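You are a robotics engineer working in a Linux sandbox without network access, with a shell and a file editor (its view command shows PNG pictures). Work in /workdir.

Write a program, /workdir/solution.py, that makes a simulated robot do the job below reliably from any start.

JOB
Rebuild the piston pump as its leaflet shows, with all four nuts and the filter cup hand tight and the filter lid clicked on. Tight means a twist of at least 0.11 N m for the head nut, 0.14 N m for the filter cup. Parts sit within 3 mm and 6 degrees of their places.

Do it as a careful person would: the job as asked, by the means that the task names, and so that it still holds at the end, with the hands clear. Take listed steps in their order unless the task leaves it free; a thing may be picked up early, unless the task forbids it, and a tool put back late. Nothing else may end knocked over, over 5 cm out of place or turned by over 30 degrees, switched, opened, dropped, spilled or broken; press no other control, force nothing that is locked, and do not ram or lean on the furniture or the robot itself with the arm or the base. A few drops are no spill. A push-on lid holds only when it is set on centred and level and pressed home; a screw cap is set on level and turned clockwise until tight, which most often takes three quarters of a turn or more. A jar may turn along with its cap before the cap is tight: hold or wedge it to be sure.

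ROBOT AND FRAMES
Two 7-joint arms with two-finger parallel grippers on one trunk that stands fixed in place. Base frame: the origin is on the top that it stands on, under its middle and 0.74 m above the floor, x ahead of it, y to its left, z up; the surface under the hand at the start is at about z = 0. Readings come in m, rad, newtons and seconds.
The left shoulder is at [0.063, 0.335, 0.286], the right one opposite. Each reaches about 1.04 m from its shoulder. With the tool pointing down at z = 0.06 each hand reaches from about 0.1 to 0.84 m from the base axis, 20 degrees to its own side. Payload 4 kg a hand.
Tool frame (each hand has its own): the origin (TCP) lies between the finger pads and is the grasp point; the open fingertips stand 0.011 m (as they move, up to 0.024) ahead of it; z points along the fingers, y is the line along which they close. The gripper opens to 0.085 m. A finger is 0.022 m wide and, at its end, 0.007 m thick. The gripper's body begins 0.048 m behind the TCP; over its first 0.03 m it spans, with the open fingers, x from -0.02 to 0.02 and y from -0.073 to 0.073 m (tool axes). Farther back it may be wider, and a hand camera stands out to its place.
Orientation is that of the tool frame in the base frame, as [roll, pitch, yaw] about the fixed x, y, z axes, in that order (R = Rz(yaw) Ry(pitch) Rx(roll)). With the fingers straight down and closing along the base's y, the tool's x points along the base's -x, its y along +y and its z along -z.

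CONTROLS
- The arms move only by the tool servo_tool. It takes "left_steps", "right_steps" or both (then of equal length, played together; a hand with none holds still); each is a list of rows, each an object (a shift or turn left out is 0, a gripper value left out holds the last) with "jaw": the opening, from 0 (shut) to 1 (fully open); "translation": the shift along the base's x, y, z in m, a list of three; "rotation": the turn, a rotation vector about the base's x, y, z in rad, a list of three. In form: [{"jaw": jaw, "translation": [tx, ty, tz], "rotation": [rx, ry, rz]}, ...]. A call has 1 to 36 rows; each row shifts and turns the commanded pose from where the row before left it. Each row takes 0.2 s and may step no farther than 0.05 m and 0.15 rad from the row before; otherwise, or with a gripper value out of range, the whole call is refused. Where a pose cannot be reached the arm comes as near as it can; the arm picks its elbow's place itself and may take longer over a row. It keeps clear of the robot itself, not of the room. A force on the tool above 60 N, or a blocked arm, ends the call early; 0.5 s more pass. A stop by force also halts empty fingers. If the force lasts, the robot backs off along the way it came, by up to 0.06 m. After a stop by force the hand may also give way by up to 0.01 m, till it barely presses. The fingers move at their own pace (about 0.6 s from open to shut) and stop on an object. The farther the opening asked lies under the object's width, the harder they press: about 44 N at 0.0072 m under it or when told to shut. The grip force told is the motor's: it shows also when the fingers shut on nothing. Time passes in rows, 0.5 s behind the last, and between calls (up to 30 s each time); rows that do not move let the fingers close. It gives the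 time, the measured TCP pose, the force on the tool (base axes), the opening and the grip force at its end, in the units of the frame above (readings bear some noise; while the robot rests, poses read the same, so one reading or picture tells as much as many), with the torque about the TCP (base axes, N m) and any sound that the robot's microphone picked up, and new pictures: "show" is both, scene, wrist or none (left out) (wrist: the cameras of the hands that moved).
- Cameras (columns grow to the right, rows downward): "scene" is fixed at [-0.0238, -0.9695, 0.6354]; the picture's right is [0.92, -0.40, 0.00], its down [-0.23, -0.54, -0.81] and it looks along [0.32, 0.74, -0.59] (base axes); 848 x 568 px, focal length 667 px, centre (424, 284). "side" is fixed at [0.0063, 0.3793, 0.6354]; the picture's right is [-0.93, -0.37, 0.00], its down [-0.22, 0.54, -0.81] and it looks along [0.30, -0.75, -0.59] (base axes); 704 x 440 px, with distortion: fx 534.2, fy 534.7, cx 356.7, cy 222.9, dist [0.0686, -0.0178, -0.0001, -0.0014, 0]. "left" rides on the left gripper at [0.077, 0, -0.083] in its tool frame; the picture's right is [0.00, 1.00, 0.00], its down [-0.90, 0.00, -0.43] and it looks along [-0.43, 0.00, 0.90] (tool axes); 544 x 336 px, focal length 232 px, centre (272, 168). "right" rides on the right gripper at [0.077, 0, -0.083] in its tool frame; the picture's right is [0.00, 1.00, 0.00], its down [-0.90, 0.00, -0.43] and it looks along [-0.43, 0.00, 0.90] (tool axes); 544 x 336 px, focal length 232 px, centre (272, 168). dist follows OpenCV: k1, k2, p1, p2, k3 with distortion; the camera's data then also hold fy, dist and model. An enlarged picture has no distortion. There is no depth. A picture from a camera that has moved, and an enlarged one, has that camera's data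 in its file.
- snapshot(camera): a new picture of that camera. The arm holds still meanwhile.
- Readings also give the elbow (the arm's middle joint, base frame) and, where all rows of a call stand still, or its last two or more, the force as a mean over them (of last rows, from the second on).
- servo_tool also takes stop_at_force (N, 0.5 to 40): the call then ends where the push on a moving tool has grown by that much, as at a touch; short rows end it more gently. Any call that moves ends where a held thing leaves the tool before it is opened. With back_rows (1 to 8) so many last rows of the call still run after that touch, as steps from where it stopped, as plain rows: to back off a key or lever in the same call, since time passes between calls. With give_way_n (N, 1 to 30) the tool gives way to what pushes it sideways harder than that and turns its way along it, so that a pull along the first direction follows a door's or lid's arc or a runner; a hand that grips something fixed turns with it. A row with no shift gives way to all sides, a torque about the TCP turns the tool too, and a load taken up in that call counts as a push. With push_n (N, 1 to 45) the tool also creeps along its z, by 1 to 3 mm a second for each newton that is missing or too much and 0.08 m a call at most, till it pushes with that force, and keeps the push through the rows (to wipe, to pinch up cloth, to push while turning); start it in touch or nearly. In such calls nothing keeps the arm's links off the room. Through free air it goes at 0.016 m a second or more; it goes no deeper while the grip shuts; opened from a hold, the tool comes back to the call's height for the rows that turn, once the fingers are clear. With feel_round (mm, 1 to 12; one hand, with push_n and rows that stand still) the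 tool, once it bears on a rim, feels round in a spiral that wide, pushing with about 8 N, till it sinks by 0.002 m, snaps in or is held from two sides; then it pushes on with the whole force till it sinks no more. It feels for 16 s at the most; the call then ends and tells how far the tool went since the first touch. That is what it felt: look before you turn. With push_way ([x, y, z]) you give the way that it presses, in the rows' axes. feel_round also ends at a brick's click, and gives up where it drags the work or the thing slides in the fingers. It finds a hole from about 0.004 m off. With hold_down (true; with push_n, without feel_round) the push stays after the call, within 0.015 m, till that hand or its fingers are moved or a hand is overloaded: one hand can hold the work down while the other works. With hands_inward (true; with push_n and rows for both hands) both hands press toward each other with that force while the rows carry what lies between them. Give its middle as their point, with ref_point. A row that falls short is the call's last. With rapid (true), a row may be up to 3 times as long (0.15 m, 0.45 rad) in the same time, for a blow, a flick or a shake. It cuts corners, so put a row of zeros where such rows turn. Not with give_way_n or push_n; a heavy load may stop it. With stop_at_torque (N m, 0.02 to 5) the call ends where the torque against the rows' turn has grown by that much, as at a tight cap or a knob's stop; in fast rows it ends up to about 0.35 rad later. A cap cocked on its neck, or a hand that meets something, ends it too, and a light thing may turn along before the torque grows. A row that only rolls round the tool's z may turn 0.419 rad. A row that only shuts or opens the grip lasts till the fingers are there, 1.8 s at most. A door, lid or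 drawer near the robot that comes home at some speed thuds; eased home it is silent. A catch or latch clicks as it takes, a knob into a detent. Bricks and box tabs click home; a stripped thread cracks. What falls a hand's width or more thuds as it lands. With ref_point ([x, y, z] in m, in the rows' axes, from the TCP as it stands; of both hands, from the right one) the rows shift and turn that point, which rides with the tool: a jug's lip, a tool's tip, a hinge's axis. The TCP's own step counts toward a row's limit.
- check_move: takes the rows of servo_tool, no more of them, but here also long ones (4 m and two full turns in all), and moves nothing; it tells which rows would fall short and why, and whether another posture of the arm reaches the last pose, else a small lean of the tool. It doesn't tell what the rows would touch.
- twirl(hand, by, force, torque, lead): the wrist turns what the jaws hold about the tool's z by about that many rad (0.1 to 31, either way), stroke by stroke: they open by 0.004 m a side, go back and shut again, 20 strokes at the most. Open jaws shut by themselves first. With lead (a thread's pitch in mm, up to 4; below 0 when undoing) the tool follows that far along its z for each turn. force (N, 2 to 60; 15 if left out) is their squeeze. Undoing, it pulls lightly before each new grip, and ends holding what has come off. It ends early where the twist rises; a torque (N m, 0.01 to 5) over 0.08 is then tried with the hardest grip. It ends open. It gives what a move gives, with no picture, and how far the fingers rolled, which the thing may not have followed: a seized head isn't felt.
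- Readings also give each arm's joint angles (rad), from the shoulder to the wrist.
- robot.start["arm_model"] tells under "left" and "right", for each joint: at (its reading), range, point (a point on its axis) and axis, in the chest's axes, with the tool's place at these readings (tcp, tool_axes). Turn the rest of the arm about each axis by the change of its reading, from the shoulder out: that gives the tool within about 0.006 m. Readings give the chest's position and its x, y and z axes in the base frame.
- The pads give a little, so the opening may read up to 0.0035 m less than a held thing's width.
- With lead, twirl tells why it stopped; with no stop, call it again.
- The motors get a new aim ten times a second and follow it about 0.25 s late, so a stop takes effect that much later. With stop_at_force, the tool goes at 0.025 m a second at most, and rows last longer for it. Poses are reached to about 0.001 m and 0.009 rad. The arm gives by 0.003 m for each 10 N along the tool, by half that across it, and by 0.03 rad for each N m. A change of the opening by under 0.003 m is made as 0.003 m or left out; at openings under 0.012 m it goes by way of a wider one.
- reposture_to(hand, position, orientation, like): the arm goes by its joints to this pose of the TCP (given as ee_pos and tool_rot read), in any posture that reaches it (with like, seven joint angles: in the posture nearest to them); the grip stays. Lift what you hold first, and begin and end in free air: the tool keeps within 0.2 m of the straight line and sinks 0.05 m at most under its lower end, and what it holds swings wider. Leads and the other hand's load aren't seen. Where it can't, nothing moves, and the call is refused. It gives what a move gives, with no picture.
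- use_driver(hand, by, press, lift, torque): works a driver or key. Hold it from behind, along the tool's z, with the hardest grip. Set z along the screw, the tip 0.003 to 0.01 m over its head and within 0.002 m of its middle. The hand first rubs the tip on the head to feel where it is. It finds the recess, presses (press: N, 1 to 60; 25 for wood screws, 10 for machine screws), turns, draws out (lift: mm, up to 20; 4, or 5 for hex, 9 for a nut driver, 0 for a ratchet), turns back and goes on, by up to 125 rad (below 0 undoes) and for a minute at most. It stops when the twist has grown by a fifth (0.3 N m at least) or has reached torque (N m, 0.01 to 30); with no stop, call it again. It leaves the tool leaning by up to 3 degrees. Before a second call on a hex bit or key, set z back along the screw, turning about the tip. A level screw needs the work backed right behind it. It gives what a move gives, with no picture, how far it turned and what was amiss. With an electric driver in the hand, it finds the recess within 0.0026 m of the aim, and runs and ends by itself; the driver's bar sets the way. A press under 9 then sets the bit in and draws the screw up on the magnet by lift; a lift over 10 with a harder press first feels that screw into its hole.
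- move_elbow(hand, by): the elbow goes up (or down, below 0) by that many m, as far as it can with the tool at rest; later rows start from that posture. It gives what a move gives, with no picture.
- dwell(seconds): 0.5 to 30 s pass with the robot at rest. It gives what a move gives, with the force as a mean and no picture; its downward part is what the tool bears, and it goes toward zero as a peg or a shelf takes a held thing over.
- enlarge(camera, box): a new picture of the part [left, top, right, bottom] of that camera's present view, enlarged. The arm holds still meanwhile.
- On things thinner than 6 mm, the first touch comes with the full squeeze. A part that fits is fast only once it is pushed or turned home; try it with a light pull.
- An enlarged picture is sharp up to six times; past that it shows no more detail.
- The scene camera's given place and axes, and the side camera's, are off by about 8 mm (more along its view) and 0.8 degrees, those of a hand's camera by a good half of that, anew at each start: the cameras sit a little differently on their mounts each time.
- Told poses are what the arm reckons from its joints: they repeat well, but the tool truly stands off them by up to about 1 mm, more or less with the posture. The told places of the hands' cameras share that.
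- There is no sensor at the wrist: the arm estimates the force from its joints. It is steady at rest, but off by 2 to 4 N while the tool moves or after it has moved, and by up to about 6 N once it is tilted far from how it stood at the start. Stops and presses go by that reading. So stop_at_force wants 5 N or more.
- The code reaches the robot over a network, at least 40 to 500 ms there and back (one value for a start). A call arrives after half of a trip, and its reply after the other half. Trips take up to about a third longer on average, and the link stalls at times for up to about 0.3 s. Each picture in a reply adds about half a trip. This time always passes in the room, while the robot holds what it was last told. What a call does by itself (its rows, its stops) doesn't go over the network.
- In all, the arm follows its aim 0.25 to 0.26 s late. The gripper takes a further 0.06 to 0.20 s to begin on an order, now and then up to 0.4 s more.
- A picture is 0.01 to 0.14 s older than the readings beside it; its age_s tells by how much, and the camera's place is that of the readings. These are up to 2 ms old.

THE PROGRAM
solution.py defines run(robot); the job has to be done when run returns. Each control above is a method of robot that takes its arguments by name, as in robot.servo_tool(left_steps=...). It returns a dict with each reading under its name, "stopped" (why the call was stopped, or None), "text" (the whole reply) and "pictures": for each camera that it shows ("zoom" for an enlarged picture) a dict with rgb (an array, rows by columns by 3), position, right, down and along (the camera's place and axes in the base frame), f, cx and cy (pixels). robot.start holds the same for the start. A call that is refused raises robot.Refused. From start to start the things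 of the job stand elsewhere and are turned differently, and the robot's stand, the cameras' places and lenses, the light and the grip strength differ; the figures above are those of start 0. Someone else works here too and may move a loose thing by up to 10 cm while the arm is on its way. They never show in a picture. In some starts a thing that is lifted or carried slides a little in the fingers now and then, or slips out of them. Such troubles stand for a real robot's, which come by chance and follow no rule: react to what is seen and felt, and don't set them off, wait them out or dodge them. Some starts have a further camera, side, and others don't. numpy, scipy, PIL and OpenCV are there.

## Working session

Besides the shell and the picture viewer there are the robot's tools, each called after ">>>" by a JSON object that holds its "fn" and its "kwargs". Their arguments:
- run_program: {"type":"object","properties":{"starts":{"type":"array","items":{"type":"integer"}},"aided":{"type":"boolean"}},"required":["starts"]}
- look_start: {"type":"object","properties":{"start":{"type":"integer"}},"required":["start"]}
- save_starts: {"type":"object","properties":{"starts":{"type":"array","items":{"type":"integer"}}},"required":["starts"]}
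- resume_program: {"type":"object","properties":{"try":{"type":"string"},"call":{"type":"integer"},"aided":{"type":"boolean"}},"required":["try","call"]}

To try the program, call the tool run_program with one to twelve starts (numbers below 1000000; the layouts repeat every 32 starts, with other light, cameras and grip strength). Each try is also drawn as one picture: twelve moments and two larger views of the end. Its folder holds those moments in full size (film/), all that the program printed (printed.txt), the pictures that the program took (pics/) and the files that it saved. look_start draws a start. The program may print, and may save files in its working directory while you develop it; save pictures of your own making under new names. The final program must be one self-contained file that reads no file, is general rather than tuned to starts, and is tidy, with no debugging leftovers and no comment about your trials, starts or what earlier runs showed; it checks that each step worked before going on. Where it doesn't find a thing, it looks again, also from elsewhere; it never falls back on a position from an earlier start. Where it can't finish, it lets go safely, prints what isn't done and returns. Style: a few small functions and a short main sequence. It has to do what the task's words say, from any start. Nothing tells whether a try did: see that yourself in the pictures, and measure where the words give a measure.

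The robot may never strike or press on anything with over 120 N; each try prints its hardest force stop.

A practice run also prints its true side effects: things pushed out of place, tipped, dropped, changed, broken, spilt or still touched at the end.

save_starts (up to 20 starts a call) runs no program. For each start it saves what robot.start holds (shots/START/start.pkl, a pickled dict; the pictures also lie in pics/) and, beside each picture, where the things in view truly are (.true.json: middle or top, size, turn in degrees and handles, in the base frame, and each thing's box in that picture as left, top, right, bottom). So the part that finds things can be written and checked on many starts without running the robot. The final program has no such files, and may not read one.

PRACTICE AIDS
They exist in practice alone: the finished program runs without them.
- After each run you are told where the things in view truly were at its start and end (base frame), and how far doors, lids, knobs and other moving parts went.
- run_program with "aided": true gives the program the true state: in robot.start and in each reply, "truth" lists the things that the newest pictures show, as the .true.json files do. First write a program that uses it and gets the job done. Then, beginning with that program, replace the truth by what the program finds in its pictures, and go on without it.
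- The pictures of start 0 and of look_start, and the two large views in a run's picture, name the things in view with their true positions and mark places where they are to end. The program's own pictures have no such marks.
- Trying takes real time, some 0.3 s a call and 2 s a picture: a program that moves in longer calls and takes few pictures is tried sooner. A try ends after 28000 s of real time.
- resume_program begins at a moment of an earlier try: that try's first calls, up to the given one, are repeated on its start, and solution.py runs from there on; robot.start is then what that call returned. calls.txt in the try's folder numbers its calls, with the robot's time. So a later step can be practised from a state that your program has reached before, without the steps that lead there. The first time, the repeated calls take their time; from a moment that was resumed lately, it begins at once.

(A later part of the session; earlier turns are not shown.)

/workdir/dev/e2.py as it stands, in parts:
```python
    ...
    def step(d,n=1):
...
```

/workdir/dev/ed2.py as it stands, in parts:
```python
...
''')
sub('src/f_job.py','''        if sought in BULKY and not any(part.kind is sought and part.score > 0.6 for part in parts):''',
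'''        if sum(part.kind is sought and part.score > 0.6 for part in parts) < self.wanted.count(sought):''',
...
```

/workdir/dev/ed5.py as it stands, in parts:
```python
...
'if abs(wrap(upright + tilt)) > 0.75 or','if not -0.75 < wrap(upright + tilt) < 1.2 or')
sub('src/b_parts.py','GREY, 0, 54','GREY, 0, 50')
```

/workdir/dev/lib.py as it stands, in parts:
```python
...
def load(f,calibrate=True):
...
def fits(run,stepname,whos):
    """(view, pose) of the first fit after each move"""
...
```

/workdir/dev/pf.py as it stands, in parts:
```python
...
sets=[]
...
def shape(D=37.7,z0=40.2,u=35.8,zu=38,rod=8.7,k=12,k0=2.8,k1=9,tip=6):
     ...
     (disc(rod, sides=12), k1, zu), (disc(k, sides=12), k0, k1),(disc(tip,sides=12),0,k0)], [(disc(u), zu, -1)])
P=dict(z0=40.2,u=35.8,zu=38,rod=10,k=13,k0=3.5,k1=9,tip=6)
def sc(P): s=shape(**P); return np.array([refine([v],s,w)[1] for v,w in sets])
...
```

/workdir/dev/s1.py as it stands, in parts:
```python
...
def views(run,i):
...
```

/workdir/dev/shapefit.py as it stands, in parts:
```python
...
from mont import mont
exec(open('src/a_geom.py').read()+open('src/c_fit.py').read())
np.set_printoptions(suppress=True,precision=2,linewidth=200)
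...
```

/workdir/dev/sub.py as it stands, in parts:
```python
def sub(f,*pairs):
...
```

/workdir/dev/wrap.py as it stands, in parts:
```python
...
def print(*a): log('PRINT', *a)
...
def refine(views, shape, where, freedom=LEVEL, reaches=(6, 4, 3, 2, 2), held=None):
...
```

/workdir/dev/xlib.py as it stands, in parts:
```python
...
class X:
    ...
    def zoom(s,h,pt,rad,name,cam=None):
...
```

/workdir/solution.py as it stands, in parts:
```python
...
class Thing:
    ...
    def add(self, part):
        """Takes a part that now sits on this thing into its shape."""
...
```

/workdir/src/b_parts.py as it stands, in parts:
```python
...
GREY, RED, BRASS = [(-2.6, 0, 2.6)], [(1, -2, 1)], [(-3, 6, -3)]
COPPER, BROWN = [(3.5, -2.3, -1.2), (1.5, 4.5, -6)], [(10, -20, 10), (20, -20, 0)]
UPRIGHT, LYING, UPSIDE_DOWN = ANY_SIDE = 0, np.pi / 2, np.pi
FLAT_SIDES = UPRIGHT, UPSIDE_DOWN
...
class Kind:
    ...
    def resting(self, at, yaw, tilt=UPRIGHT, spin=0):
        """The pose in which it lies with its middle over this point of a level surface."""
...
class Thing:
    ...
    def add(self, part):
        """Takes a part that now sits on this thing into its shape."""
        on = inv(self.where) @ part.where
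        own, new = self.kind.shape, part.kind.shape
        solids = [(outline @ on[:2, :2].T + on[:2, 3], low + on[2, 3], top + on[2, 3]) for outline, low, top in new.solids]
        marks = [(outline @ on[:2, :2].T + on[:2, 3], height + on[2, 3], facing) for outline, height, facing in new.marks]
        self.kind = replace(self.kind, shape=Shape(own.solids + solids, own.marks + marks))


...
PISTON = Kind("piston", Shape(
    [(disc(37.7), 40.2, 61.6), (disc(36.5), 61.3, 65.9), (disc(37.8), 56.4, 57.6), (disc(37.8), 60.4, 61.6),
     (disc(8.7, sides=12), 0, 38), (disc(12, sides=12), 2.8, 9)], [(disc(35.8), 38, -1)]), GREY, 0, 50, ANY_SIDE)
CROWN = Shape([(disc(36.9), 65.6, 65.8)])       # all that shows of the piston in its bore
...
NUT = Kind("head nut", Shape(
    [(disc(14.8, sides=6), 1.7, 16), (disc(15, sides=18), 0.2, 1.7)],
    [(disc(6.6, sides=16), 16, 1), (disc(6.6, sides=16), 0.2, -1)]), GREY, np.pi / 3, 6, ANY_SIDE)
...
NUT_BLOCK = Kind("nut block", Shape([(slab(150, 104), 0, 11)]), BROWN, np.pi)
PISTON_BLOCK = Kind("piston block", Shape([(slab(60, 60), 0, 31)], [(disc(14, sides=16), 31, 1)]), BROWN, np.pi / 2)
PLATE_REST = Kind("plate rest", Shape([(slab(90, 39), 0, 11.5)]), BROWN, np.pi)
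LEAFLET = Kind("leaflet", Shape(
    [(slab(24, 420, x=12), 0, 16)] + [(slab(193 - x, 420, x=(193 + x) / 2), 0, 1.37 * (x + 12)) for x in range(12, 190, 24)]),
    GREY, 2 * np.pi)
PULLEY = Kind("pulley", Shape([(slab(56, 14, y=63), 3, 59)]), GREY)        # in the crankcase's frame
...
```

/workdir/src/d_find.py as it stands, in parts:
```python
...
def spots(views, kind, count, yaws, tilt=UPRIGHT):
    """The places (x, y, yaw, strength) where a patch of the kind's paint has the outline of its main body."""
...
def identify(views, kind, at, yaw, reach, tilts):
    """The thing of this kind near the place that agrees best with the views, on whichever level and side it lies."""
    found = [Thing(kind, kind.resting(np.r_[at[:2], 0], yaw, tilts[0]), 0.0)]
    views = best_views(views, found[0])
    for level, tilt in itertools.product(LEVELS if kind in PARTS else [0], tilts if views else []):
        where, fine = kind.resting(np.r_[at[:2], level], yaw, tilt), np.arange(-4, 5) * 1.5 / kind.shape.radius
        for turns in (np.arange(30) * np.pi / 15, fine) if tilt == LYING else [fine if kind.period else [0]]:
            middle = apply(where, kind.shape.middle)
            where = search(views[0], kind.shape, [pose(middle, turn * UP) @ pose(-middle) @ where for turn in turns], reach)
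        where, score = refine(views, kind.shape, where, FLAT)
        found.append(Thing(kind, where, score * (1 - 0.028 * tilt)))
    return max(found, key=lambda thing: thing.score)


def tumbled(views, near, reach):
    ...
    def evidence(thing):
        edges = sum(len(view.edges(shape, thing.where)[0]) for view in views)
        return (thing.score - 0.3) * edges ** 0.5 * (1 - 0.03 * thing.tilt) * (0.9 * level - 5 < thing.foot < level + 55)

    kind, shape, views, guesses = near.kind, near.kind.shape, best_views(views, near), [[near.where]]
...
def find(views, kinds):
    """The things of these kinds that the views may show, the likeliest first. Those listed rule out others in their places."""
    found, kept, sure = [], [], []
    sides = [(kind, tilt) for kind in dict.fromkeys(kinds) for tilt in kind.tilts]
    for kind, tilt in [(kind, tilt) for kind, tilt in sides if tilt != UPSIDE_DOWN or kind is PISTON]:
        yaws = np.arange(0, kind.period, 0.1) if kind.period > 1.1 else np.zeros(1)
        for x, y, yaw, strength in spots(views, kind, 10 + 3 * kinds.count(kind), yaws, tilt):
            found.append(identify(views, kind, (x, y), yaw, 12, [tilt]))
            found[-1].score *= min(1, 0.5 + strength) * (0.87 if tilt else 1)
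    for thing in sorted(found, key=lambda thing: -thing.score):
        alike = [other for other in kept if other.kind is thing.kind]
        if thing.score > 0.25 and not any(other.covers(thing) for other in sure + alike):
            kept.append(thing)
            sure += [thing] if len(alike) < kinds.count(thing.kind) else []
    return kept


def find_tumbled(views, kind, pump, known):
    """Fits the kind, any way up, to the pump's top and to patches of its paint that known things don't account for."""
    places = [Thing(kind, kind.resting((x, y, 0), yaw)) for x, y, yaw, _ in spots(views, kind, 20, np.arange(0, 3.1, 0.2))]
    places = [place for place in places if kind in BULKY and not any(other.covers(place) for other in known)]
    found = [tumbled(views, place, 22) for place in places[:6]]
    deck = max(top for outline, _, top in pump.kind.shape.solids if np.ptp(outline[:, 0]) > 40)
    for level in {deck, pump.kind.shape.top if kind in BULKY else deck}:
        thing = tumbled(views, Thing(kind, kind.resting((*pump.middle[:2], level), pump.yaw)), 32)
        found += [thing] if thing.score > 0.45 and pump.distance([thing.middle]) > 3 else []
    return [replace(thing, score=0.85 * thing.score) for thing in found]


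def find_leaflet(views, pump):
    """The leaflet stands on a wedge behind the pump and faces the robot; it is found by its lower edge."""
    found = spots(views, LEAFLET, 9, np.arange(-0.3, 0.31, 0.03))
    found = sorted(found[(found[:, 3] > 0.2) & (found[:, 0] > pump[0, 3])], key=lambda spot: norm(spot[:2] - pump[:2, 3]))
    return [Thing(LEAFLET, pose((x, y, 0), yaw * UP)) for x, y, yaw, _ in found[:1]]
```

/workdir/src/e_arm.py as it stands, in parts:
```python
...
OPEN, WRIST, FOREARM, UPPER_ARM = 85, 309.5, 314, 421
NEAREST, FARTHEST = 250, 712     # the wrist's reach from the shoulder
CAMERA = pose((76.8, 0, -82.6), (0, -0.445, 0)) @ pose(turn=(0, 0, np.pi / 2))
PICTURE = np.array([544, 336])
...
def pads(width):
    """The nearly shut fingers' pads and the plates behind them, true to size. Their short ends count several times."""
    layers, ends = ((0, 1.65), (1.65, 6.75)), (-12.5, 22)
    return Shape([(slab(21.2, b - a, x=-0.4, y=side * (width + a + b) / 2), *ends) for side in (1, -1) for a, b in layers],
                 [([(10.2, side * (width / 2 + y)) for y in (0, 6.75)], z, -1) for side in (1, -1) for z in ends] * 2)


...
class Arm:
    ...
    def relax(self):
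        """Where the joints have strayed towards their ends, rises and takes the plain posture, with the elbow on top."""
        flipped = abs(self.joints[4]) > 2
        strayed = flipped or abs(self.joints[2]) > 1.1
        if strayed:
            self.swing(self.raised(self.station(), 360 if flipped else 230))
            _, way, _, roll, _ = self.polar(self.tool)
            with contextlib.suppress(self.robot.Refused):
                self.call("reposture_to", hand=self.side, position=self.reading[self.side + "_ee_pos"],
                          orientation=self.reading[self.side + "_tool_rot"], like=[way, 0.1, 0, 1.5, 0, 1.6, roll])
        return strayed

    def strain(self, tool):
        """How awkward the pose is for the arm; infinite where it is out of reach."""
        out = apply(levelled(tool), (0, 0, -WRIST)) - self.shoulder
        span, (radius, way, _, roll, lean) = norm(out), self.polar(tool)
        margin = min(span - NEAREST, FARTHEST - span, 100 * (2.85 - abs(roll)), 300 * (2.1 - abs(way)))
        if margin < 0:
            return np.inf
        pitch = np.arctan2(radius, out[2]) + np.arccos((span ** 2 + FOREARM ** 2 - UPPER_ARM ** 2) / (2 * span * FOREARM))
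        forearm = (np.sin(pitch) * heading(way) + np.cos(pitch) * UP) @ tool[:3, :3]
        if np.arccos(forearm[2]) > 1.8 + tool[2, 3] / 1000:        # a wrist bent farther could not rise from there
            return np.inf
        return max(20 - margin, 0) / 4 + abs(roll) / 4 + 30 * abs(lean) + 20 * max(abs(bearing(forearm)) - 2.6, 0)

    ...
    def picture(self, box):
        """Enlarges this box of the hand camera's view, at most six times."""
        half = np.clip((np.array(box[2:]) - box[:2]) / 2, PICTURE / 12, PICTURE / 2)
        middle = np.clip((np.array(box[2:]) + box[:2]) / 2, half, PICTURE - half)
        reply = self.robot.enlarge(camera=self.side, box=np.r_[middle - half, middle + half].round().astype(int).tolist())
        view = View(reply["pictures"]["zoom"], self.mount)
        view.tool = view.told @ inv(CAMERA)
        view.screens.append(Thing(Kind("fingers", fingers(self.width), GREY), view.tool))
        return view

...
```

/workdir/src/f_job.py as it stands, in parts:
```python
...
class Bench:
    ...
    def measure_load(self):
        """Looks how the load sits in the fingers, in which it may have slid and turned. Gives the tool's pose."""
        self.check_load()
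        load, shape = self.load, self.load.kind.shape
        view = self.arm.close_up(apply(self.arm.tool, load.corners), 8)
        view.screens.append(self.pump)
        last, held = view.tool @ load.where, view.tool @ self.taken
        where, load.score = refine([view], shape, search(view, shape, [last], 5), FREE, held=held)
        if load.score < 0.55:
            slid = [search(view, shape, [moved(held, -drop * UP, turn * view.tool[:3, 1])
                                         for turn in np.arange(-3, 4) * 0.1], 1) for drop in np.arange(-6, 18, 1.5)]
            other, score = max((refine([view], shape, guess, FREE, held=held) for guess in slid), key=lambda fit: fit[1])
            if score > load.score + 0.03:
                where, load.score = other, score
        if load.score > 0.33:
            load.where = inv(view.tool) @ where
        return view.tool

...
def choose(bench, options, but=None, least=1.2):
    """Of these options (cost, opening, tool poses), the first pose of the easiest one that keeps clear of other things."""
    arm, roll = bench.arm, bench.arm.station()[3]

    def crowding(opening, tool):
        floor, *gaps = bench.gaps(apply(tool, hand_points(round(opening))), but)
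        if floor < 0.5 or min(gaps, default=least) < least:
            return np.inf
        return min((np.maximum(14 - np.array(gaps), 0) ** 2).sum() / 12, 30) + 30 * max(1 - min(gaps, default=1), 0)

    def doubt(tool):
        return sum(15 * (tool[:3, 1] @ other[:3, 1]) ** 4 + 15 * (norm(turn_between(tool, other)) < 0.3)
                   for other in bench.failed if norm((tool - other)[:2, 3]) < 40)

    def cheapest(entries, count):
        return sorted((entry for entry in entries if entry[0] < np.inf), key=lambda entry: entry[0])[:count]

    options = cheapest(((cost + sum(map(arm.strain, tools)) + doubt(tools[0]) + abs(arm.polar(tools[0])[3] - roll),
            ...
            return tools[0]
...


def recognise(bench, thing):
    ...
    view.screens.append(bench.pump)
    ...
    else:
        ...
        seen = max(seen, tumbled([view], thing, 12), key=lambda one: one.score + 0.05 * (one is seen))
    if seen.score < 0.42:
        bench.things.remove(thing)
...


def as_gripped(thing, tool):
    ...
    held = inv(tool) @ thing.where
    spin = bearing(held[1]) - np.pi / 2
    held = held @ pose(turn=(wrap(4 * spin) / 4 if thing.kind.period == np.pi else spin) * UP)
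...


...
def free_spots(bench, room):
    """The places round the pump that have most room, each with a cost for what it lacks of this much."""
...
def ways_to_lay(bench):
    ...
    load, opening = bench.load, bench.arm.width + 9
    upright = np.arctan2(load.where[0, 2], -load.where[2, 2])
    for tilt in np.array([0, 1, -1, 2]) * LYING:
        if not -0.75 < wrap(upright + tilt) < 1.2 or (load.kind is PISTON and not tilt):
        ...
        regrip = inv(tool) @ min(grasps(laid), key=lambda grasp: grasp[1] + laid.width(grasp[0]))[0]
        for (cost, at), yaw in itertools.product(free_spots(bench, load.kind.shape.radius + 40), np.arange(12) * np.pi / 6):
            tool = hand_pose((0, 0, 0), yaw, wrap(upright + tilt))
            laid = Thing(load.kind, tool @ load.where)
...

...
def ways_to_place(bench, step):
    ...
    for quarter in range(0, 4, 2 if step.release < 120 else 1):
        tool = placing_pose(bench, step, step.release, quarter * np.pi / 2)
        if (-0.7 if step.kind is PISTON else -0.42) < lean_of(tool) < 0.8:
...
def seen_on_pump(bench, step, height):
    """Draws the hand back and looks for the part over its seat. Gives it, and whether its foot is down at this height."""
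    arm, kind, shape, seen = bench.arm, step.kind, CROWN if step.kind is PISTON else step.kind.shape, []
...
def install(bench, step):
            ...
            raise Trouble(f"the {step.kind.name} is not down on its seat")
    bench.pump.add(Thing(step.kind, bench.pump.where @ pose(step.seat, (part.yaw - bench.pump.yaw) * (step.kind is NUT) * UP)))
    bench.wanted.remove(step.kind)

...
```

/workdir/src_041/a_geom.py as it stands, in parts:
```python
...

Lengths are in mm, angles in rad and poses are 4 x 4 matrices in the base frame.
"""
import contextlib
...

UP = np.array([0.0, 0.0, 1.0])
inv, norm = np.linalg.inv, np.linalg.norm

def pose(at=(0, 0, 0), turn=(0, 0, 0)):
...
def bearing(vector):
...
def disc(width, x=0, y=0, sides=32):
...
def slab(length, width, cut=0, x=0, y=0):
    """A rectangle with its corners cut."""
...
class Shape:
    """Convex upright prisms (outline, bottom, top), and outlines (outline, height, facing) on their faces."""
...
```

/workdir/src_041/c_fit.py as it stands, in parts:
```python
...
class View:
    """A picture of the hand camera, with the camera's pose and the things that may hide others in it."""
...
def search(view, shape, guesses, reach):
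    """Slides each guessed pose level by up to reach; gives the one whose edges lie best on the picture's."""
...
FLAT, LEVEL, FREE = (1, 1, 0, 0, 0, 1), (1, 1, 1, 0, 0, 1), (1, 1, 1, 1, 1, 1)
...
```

View /tmp/m.jpg

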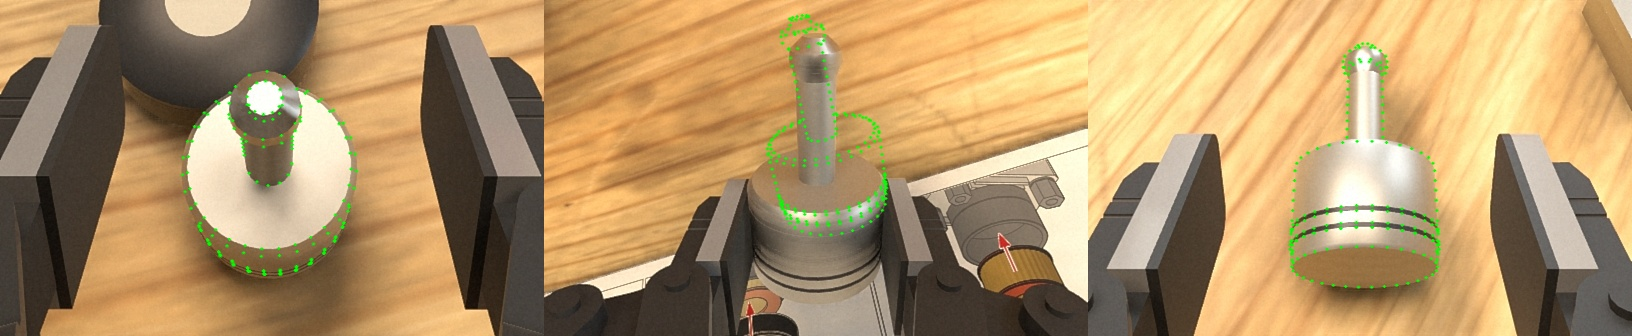

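```bash
cd /workdir/dev; python - <<'EOF'
s=open('pf.py').read()
i=s.index("P=dict(z0")
s=s[:i]+'''
del sets[6]
for run in ('044_start174','044_start175','044_start182','044_start186','044_start180'):
    sets+=[(v,w) for v,w,s,who in fits(run,'piston',['recognise','measure_load'])][:3]
print(np.array([refine([v],PISTON.shape,w)[1] for v,w in sets]))
for P in (dict(z0=39.7,u=35.3,zu=38.5,rod=9,k=12.6,k0=3.4,k1=8,tip=6.3),dict(z0=40,u=35.3,zu=38.5,rod=9,k=12.6,k0=3.4,k1=8,tip=6.3),dict(z0=40.2,u=35.5,zu=38.3,rod=9,k=13,k0=3.4,k1=7.5,tip=6.3)):
    s=shape(**P); print(np.array([refine([v],s,w)[1] for v,w in sets]))
'''
open('pf2.py','w').write(s)
EOF
python pf2.py | tail -4
```

```text
[0.34 0.35 0.34 0.34 0.33 0.52 0.51 0.68 0.66 0.69 0.75 0.71 0.71 0.64 0.68 0.69 0.74 0.72 0.72 0.71 0.65 0.66]
[0.51 0.51 0.51 0.52 0.5  0.5  0.51 0.68 0.64 0.64 0.73 0.66 0.67 0.65 0.65 0.67 0.72 0.68 0.67 0.7  0.64 0.63]
[0.5  0.5  0.5  0.51 0.5  0.5  0.51 0.69 0.65 0.67 0.74 0.68 0.69 0.65 0.67 0.69 0.73 0.7  0.7  0.7  0.64 0.65]
[0.48 0.51 0.48 0.48 0.49 0.52 0.51 0.67 0.64 0.68 0.75 0.67 0.69 0.64 0.68 0.68 0.74 0.69 0.7  0.71 0.64 0.66]
```

```bash
cd /workdir; cat > /tmp/e3.py <<'EOF'
import sys; sys.path.insert(0,'dev')
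from sub import *
sub('src/b_parts.py',
"""    [(disc(37.7), 40.2, 61.6), (disc(36.5), 61.3, 65.9), (disc(37.8), 56.4, 57.6), (disc(37.8), 60.4, 61.6),
     (disc(8.7, sides=12), 0, 38), (disc(12, sides=12), 2.8, 9)], [(disc(35.8), 38, -1)]), GREY, 0, 50, ANY_SIDE)""",
"""    [(disc(37.7), 40, 61.6), (disc(36.5), 61.3, 65.9), (disc(37.8), 56.4, 57.6), (disc(37.8), 60.4, 61.6),
     (disc(9, sides=12), 8, 38.5), (disc(12.6, sides=12), 3.4, 8), (disc(6.3, sides=12), 0, 3.4)],
    [(disc(35.3), 38.5, -1)]), GREY, 0, 50, ANY_SIDE)""")
sub('src/f_job.py', "    if seen.score < 0.42:", "    if seen.score < 0.42 - 0.02 * seen.tilt:")
EOF
python /tmp/e3.py;  python build.py resume=runs/044_start179/state1.pkl last=3 limit=3000
```

```text
1495 lines
```

>>> {"fn": "resume_program", "kwargs": {"try": "044_start179", "call": 134}}

```text
start 179: the program ran to its end; ended at 610 s after 165 calls; force stops 0; side effects: none; picture: runs/046_start179/film.png
truly, at the start (base frame, m): finned cylinder middle [0.231, 0.135, 0.022], turned 21.0 degrees; piston middle [0.41, 0.021, 0.033], turned -88.0 degrees; valve plate middle [0.342, 0.027, 0.016], turned -95.0 degrees; disc valve middle [0.414, -0.289, 0.008], turned 140.0 degrees; disc valve middle [0.282, -0.387, 0.008], turned -99.0 degrees; cylinder head middle [0.244, 0.032, 0.018], turned 43.0 degrees; pleated filter middle [0.482, -0.371, 0.013], turned -21.0 degrees; head nut middle [0.382, -0.21, 0.008], turned -140.0 degrees; head nut middle [0.323, -0.409, 0.008], turned 41.0 degrees; head nut middle [0.186, -0.382, 0.008], turned -76.0 degrees; head nut middle [0.185, -0.413, 0.008], turned 15.0 degrees; filter cup middle [0.387, -0.377, 0.015], turned -135.0 degrees; filter lid middle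 [0.095, -0.182, 0.009], turned 53.0 degrees; pump leaflet middle [0.614, -0.105, 0.133], turned -90.0 degrees; pegged nut block middle [0.255, -0.295, 0.009], turned -90.0 degrees; pump crankcase middle [0.338, -0.105, 0.067], turned -90.0 degrees
truly, at the end (base frame, m): finned cylinder middle [0.33, -0.104, 0.072], turned 90.0 degrees; piston middle [0.331, -0.104, 0.057], turned -32.0 degrees; valve plate middle [0.33, -0.104, 0.098], turned -90.0 degrees; disc valve middle [0.414, -0.289, 0.008], turned 140.0 degrees; disc valve middle [0.282, -0.387, 0.008], turned -99.0 degrees; cylinder head middle [0.244, 0.032, 0.018], turned 43.0 degrees; pleated filter middle [0.482, -0.371, 0.013], turned -21.0 degrees; head nut middle [0.382, -0.21, 0.008], turned -140.0 degrees; head nut middle [0.323, -0.409, 0.008], turned 41.0 degrees; head nut middle [0.186, -0.382, 0.008], turned -76.0 degrees; head nut middle [0.185, -0.413, 0.008], turned 15.0 degrees; filter cup middle [0.387, -0.377, 0.015], turned -135.0 degrees; filter lid middle [0.095, -0.182, 0.009], turned 53.0 degrees; pump crankcase middle [0.338, -0.105, 0.067], turned -90.0 degrees; short plate rest middle [0.342, 0.027, 0.006], turned -95.0 degrees; pegged nut block middle [0.255, -0.295, 0.009], turned -90.0 degrees
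truly, parts that move: light switch rocker turns from -7 (shut) to 7 (open) degrees: 7 at the start, 7 to 7 on the way, 7 at the end
```

```bash
cd /workdir; grep -v "mount\|found [a-oq-z]\|found pl" runs/046_start179/log.txt | grep -v "servo\|check\|repos" | cut -c1-170 | head -60; grep "heard" runs/046_start179/log.txt | cut -c1-80,200-300 | head
```

```text
  #1 275.8 dwell 0 {'seconds': 0.5} [ 188.1 -109.9  385. ] F [-0.4, 1.2, 3.4] Mz -0.32 w 85.1 0.1 |q [-1.29 -0.05 -1.2   2.09 -0.8   1.75  2.35] el 0.7059 |
STEP 1 piston call 1 real 1
 fit hover piston [356.66   1.    30.4 ] yaw 101.2 tilt [56.21 11.1 ] moved [ -4.4  -10.66 -20.38] score 0.09 SIDE 1 ['0.07', '0.09', '0.06']
 fit 1 recognise [356.9    0.79  29.54] yaw 100.9 tilt [56.26 10.86] score 0.09 
PRINT Trouble: the piston is not where it was seen.
SURVEY
 fit  tumbled piston [ 330.63 -103.91  100.66] tilt 3.11 foot 84.9 score 0.27
 found piston 0.41@143,-177,15(3.1)
 found piston block 0.47@395,157,16
 fit hover piston [ 143.65 -177.25   65.9 ] yaw 1.9 tilt [ 0. -0.] moved [ 0.15 -0.66 -0.  ] score 0.43 SIDE 2 ['0.13', '0.16', '0.43']
 fit 2 recognise [ 143.4  -177.22   64.82] yaw 1.7 tilt [ 0. -0.] score 0.52 
 fit 3 measure_load [ 144.61 -176.85  104.84] yaw 166.8 tilt [ 0.07 -0.01] score 0.53 off [ 0.47 -0.1  -0.14]
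 fit 4 measure_load [120.41 155.16  43.91] yaw 26.9 tilt [57.29  0.42] score 0.48 off [0.04 0.07 0.68]
 fit hover piston [121.17 153.7   18.9 ] yaw 90.6 tilt [57.29  0.61] moved [ 1.3  -1.43 -0.76] score 0.52 SIDE 1 ['0.15', '0.52', '0.11']
 fit 5 recognise [121.4  153.74  19.52] yaw 90.6 tilt [57.29  0.6 ] score 0.55 
 fit 6 measure_load [ 331.95 -154.17  149.75] yaw -89.7 tilt [-0.47 -0.2 ] score 0.59 off [ 0.14 -0.05  0.09]
 fit 7 measure_pump [ 331.14 -104.46   -0.  ] yaw -89.7 tilt [0. 0.] score 0.73 
 fit 8 measure_load [ 330.04 -103.86   58.03] yaw -89.8 tilt [ 0.22 -0.08] score 0.68 off [ 0.12 -0.01  0.11]
 fit 9 measure_load [ 331.08 -104.01   59.06] yaw -89.8 tilt [ 0.22 -0.11] score 0.70 off [ 0.12 -0.02  0.1 ]
 fit 10 measure_load [ 330.78 -103.82   47.16] yaw -89.8 tilt [ 0.29 -0.02] score 0.71 off [ 0.08 -0.01  0.14]
 fit 11 measure_pump [ 330.93 -104.47   -0.  ] yaw -89.9 tilt [0. 0.] score 0.69 
 fit 12 seen_on_pump [ 330.97 -105.28   23.05] yaw -89.7 tilt [0. 0.] score 0.87 
STEP 2 valve plate call 93 real 180
 fit hover valve plate [342.87  26.23  11.5 ] yaw 85.4 tilt [0. 0.] moved [ 0.23 -0.94  0.  ] score 0.80 SIDE 0 ['0.80', '0.76']
 fit 13 recognise [342.91  26.41  12.02] yaw 85.4 tilt [0. 0.] score 0.87 
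PRINT Trouble: the valve plate left the fingers.
SURVEY
 found piston block 0.66@396,157,16
 fit hover valve plate [342.83  27.05  11.5 ] yaw 86.3 tilt [0. 0.] moved [-0.05 -0.53  0.  ] score 0.81 SIDE 0 ['0.81', '0.77']
 fit 14 recognise [342.86  27.21  11.95] yaw 86.3 tilt [0. 0.] score 0.85 
 fit 15 measure_load [ 330.62 -154.01  151.04] yaw 90.0 tilt [ 0.58 -0.23] score 0.80 off [-0.01  0.23  0.22]
 fit 16 measure_pump [ 330.82 -104.69    0.  ] yaw -89.8 tilt [0. 0.] score 0.60 
 fit 17 measure_load [ 331.59 -104.78  137.96] yaw 90.1 tilt [-0.07 -0.02] score 0.80 off [-0.01  0.25  0.25]
 fit 18 measure_load [ 331.62 -104.76  138.15] yaw 90.1 tilt [-0.09 -0.03] score 0.80 off [-0.01  0.25  0.26]
 fit 19 measure_load [ 330.63 -104.45  137.55] yaw 90.1 tilt [-0.11 -0.02] score 0.79 off [-0.01  0.27  0.26]
 fit 20 measure_load [ 330.1  -104.86  129.99] yaw 90.1 tilt [-0.09 -0.03] score 0.81 off [0.   0.27 0.29]
 fit 21 measure_load [ 330.77 -104.82   93.74] yaw 90.2 tilt [-0.03  0.06] score 0.81 off [0.01 0.23 0.23]
 fit 22 measure_pump [ 330.94 -104.95    0.  ] yaw -90.0 tilt [0. 0.] score 0.63 
 fit 23 seen_on_pump [ 330.45 -104.71   94.12] yaw -89.9 tilt [0. 0.] score 0.81 
END real 314
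```

```bash
cd /workdir; cp -r src src_046; python build.py final; awk 'length>120{print FILENAME": "FNR": "length}' src/*.py; python - <<'EOF'
import ast,re,collections
s=open('/workdir/solution.py').read(); t=ast.parse(s)
names=set()
for n in ast.walk(t):
    if isinstance(n,(ast.FunctionDef,ast.ClassDef)): names.add(n.name)
    if isinstance(n,ast.Name) and isinstance(n.ctx,ast.Store): names.add(n.id)
    if isinstance(n,ast.Attribute) and isinstance(n.ctx,ast.Store): names.add(n.attr)
    if isinstance(n,ast.arg): names.add(n.arg)
print([n for n in names if len(re.findall(r'\b'+n+r'\b',s))<2])
L=[(n.end_lineno-n.lineno+1,n.name) for n in ast.walk(t) if isinstance(n,ast.FunctionDef)]
print(len(L),sorted(L)[::-1][:14])
EOF
grep -n "LYING" src/f_job.py | cut -c1-150; python -m pyflakes solution.py 2>&1 | head
```

```text
1396 lines
src/b_parts.py: 72: 123
src/b_parts.py: 73: 122
src/b_parts.py: 122: 126
src/d_find.py: 59: 124
src/d_find.py: 69: 121
src/d_find.py: 85: 127
src/d_find.py: 103: 123
src/d_find.py: 116: 122
src/e_arm.py: 47: 123
src/e_arm.py: 164: 121
src/e_arm.py: 182: 122
src/e_arm.py: 197: 122
src/f_job.py: 171: 121
src/f_job.py: 248: 123
src/f_job.py: 357: 124
src/f_job.py: 488: 122
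src/f_job.py: 603: 127
['run']
134 [(36, 'pick'), (30, 'lower'), (28, '__init__'), (27, 'fit_mount'), (25, 'seen_on_pump'), (24, 'screw_down'), (24, 'choose'), (22, 'search'), (22, 'install'), (21, 'stroke'), (21, 'calibrate'), (18, 'ways_to_lay'), (18, 'righting_grasps'), (17, 'tumbled')]
209:            for spin in np.arange(0, 6.2, LYING if kind.period == np.pi else np.pi / 12)]
233:        turn = tilt if tilt < 1.85 else tilt - LYING
351:    for tilt in np.array([0, 1, -1, 2]) * LYING:
419:            step.turn = round(bearing((inv(bench.pump.where) @ tool @ bench.load.where)[:, 0]) / LYING) * LYING
python3.13: No module named pyflakes
```

```bash
cd /workdir; ls; ls *.png *.jpg 2>/dev/null | head; cat NOTES* 2>/dev/null | head -40
```

```text
build.py
dev
hov.py
lay.py
lg.sh
pics
runs
shots
solution.py
src
src_033
src_036
src_041
src_046
src_bak_025
st.sh
start0
summ.py
tr.sh
vv.py
```

```bash
cd /workdir; ls pics | head; ls runs | head -12; ls runs/001*/pics 2>/dev/null | head -30; ls runs/001* | head
```

```text
lay.png
m.jpg
m.png
mont0.jpg
mont1.jpg
002_start1
004_start7
005_start15
006_start11
007_start11
008_start14
008_start28
008_start4
009_start15
010_start15
011_start15
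012_start15ls: cannot access 'runs/001*': No such file or directory
```

```bash
cd /workdir; ls runs/002_start1/pics | tr '\n' ' '; python - <<'EOF'
import cv2,glob,numpy as np
fs=sorted(glob.glob('/workdir/runs/002_start1/pics/*zoom.png'))[:12]
ims=[cv2.resize(cv2.imread(f),(300,186)) for f in fs]
while len(ims)%4: ims.append(ims[0]*0)
cv2.imwrite('/tmp/m.jpg',np.vstack([np.hstack(ims[i:i+4]) for i in range(0,len(ims),4)]))
EOF
```

```text
000_left.json 000_left.png 000_right.json 000_right.png 000_scene.json 000_scene.png 000_side.json 000_side.png Traceback (most recent call last):
  File "<stdin>", line 5, in <module>
    return _nx.concatenate(arrs, 0, dtype=dtype, casting=casting)
           ~~~~~~~~~~~~~~~^^^^^^^^^^^^^^^^^^^^^^^^^^^^^^^^^^^^^^^
ValueError: need at least one array to concatenate
```

View /tmp/m.jpg

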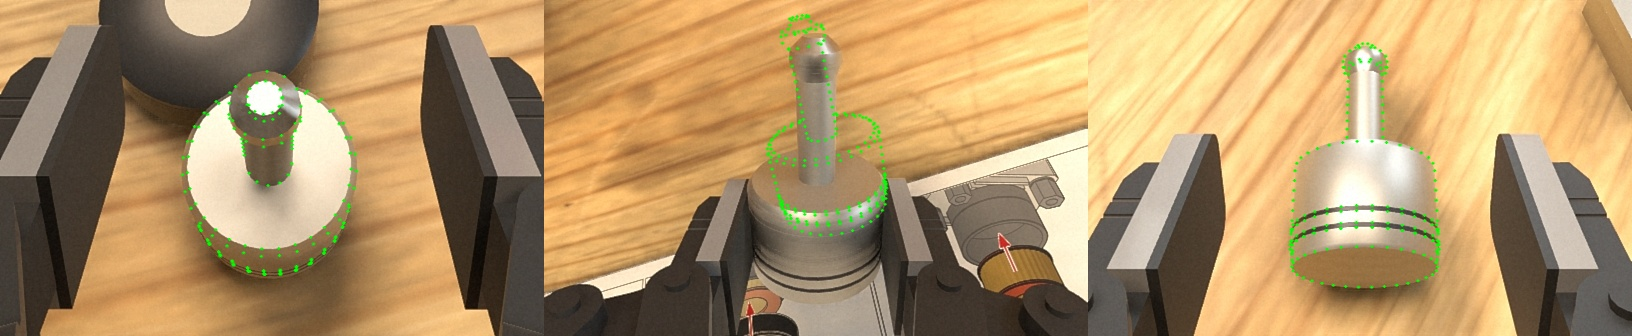

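```bash
cd /workdir; for d in runs/00[2-7]*; do echo $d $(ls $d/pics | grep -c zoom.png) $(ls $d | grep -v "pics\|film" | tr '\n' ' ' | cut -c1-150); done; ls shots | head -3; ls start0 start0/pics
```

```text
runs/002_start1 0
runs/004_start7 5 a.png all.png b.png c.png calls.txt d.png printed.txt solution.py
runs/005_start15 10 calls.txt printed.txt shots.pkl solution.py
runs/006_start11 8 calls.txt printed.txt solution.py
runs/007_start11 10 calls.txt printed.txt shots.pkl solution.py
0
1
10
start0:
pics

start0/pics:
000_left.json
000_left.png
000_right.json
000_right.png
000_scene.json
000_scene.png
000_side.json
000_side.png
```

View /workdir/runs/004_start7/all.png

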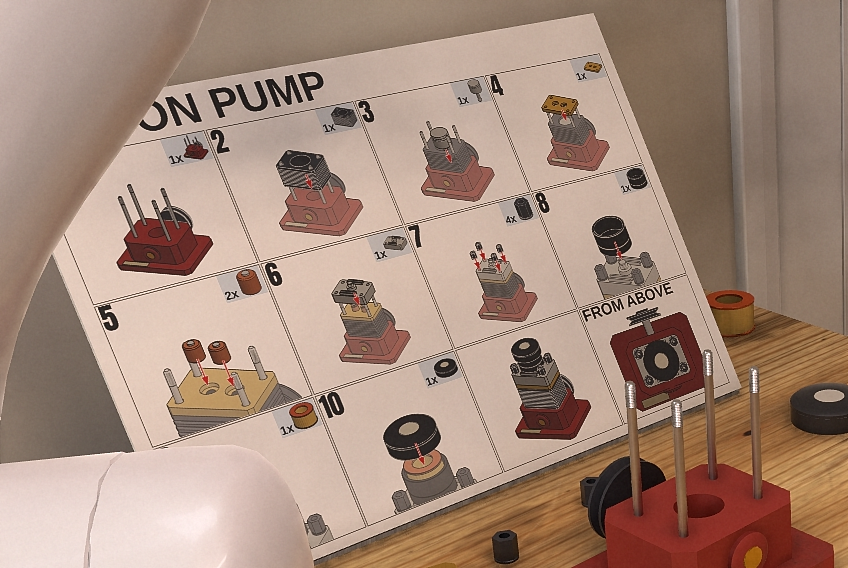

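```bash
cd /workdir; cat > /tmp/e4.py <<'EOF'
import sys; sys.path.insert(0,'dev')
from sub import *
sub('src/a_geom.py',
'''Lengths are in mm, angles in rad and poses are 4 x 4 matrices in the base frame.
''','''The camera looks the bench over, and models of the parts are fitted to the edges in its pictures. Each part is then
picked, lined up by eye, lowered by feel, fastened and checked. The main sequence is run, at the end of the file.

Lengths are in mm, angles in rad and poses are 4 x 4 matrices in the base frame.
''',
"UP = np.array([0.0, 0.0, 1.0])\n", "UP, QUARTER = np.array([0.0, 0.0, 1.0]), np.pi / 2\n")
sub('src/b_parts.py',
"ANY_SIDE = 0, np.pi / 2, np.pi", "ANY_SIDE = 0, QUARTER, np.pi",
"BROWN, np.pi / 2)", "BROWN, QUARTER)",
"""        solids = [(outline @ on[:2, :2].T + on[:2, 3], low + on[2, 3], top + on[2, 3]) for outline, low, top in new.solids]
        marks = [(outline @ on[:2, :2].T + on[:2, 3], height + on[2, 3], facing) for outline, height, facing in new.marks]
""","""        turn, at, rise = on[:2, :2].T, on[:2, 3], on[2, 3]
        solids = [(outline @ turn + at, bottom + rise, top + rise) for outline, bottom, top in new.solids]
        marks = [(outline @ turn + at, height + rise, facing) for outline, height, facing in new.marks]
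""",
"""    [(slab(24, 420, x=12), 0, 16)] + [(slab(193 - x, 420, x=(193 + x) / 2), 0, 1.37 * (x + 12)) for x in range(12, 190, 24)]),
    GREY, 2 * np.pi)""","""    [(slab(24, 420, x=12), 0, 16)]
    + [(slab(193 - x, 420, x=(193 + x) / 2), 0, 1.37 * (x + 12)) for x in range(12, 190, 24)]), GREY, 2 * np.pi)""")
sub('src/d_find.py',
"""            where = search(views[0], kind.shape, [pose(middle, turn * UP) @ pose(-middle) @ where for turn in turns], reach)
""","""            guesses = [pose(middle, turn * UP) @ pose(-middle) @ where for turn in turns]
            where = search(views[0], kind.shape, guesses, reach)
""",
"""        return (thing.score - 0.3) * edges ** 0.5 * (1 - 0.03 * thing.tilt) * (0.9 * level - 5 < thing.foot < level + 55)
""","""        rests = 0.9 * level - 5 < thing.foot < level + 55
        return (thing.score - 0.3) * edges ** 0.5 * (1 - 0.03 * thing.tilt) * rests
""",
'''"""The things of these kinds that the views may show, the likeliest first. Those listed rule out others in their places."""''',
'''"""The things of these kinds that the views may show, the likeliest first. The best of each kind rule out others."""''',
"""    places = [Thing(kind, kind.resting((x, y, 0), yaw)) for x, y, yaw, _ in spots(views, kind, 20, np.arange(0, 3.1, 0.2))]
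""","""    patches = spots(views, kind, 20, np.arange(0, 3.1, 0.2))
    places = [Thing(kind, kind.resting((x, y, 0), yaw)) for x, y, yaw, _ in patches]
""",
"""    found = sorted(found[(found[:, 3] > 0.2) & (found[:, 0] > pump[0, 3])], key=lambda spot: norm(spot[:2] - pump[:2, 3]))
""","""    found = found[(found[:, 3] > 0.2) & (found[:, 0] > pump[0, 3])]
    found = sorted(found, key=lambda spot: norm(spot[:2] - pump[:2, 3]))
""")
sub('src/e_arm.py',
"pose(turn=(0, 0, np.pi / 2))","pose(turn=QUARTER * UP)",
"""    return Shape([(slab(21.2, b - a, x=-0.4, y=side * (width + a + b) / 2), *ends) for side in (1, -1) for a, b in layers],
                 [([(10.2, side * (width / 2 + y)) for y in (0, 6.75)], z, -1) for side in (1, -1) for z in ends] * 2)
""","""    solids = [(slab(21.2, b - a, x=-0.4, y=side * (width + a + b) / 2), *ends) for side in (1, -1) for a, b in layers]
    marks = [([(10.2, side * (width / 2 + y)) for y in (0, 6.75)], z, -1) for side in (1, -1) for z in ends]
    return Shape(solids, marks * 2)
""",
'''"""Where the joints have strayed towards their ends, rises and takes the plain posture, with the elbow on top."""''',
'''"""Where the joints have strayed towards their ends, rises and takes the plain posture, elbow on top."""''',
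"""        pitch = np.arctan2(radius, out[2]) + np.arccos((span ** 2 + FOREARM ** 2 - UPPER_ARM ** 2) / (2 * span * FOREARM))
""","""        bend = np.arccos((span ** 2 + FOREARM ** 2 - UPPER_ARM ** 2) / (2 * span * FOREARM))
        pitch = np.arctan2(radius, out[2]) + bend
""",
"""        reply = self.robot.enlarge(camera=self.side, box=np.r_[middle - half, middle + half].round().astype(int).tolist())
        view = View(reply["pictures"]["zoom"], self.mount)
""","""        box = np.r_[middle - half, middle + half].round().astype(int).tolist()
        view = View(self.robot.enlarge(camera=self.side, box=box)["pictures"]["zoom"], self.mount)
""")
sub('src/f_job.py',
"np.arange(0, 6.2, LYING if","np.arange(0, 6.2, QUARTER if",
"tilt - LYING","tilt - QUARTER",
"np.array([0, 1, -1, 2]) * LYING","np.array([0, 1, -1, 2]) * QUARTER",
"/ LYING) * LYING","/ QUARTER) * QUARTER",
"spin = bearing(held[1]) - np.pi / 2","spin = bearing(held[1]) - QUARTER",
"quarter * np.pi / 2","quarter * QUARTER",
"""            other, score = max((refine([view], shape, guess, FREE, held=held) for guess in slid), key=lambda fit: fit[1])
""","""            fits = [refine([view], shape, guess, FREE, held=held) for guess in slid]
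            other, score = max(fits, key=lambda fit: fit[1])
""",
'''"""Of these options (cost, opening, tool poses), the first pose of the easiest one that keeps clear of other things."""''',
'''"""Of these options (cost, opening, tool poses), the first pose of the easiest that keeps clear of other things."""''',
"""        for (cost, at), yaw in itertools.product(free_spots(bench, load.kind.shape.radius + 40), np.arange(12) * np.pi / 6):
""","""        for (cost, at), yaw in itertools.product(places, np.arange(12) * np.pi / 6):
""",
"""    upright = np.arctan2(load.where[0, 2], -load.where[2, 2])
""","""    upright, places = np.arctan2(load.where[0, 2], -load.where[2, 2]), free_spots(bench, load.kind.shape.radius + 40)
""",
'''"""Draws the hand back and looks for the part over its seat. Gives it, and whether its foot is down at this height."""''',
'''"""Draws the hand back and looks for the part over its seat. Gives it, and whether it is down at this height."""''',
"""    bench.pump.add(Thing(step.kind, bench.pump.where @ pose(step.seat, (part.yaw - bench.pump.yaw) * (step.kind is NUT) * UP)))
""","""    spin = part.yaw - bench.pump.yaw if step.kind is NUT else 0
    bench.pump.add(Thing(step.kind, bench.pump.where @ pose(step.seat, spin * UP)))
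""")
EOF
python /tmp/e4.py;  awk 'length>120{print FILENAME": "FNR": "length}' src/*.py; python build.py limit=2700
```

```text
1507 lines
```

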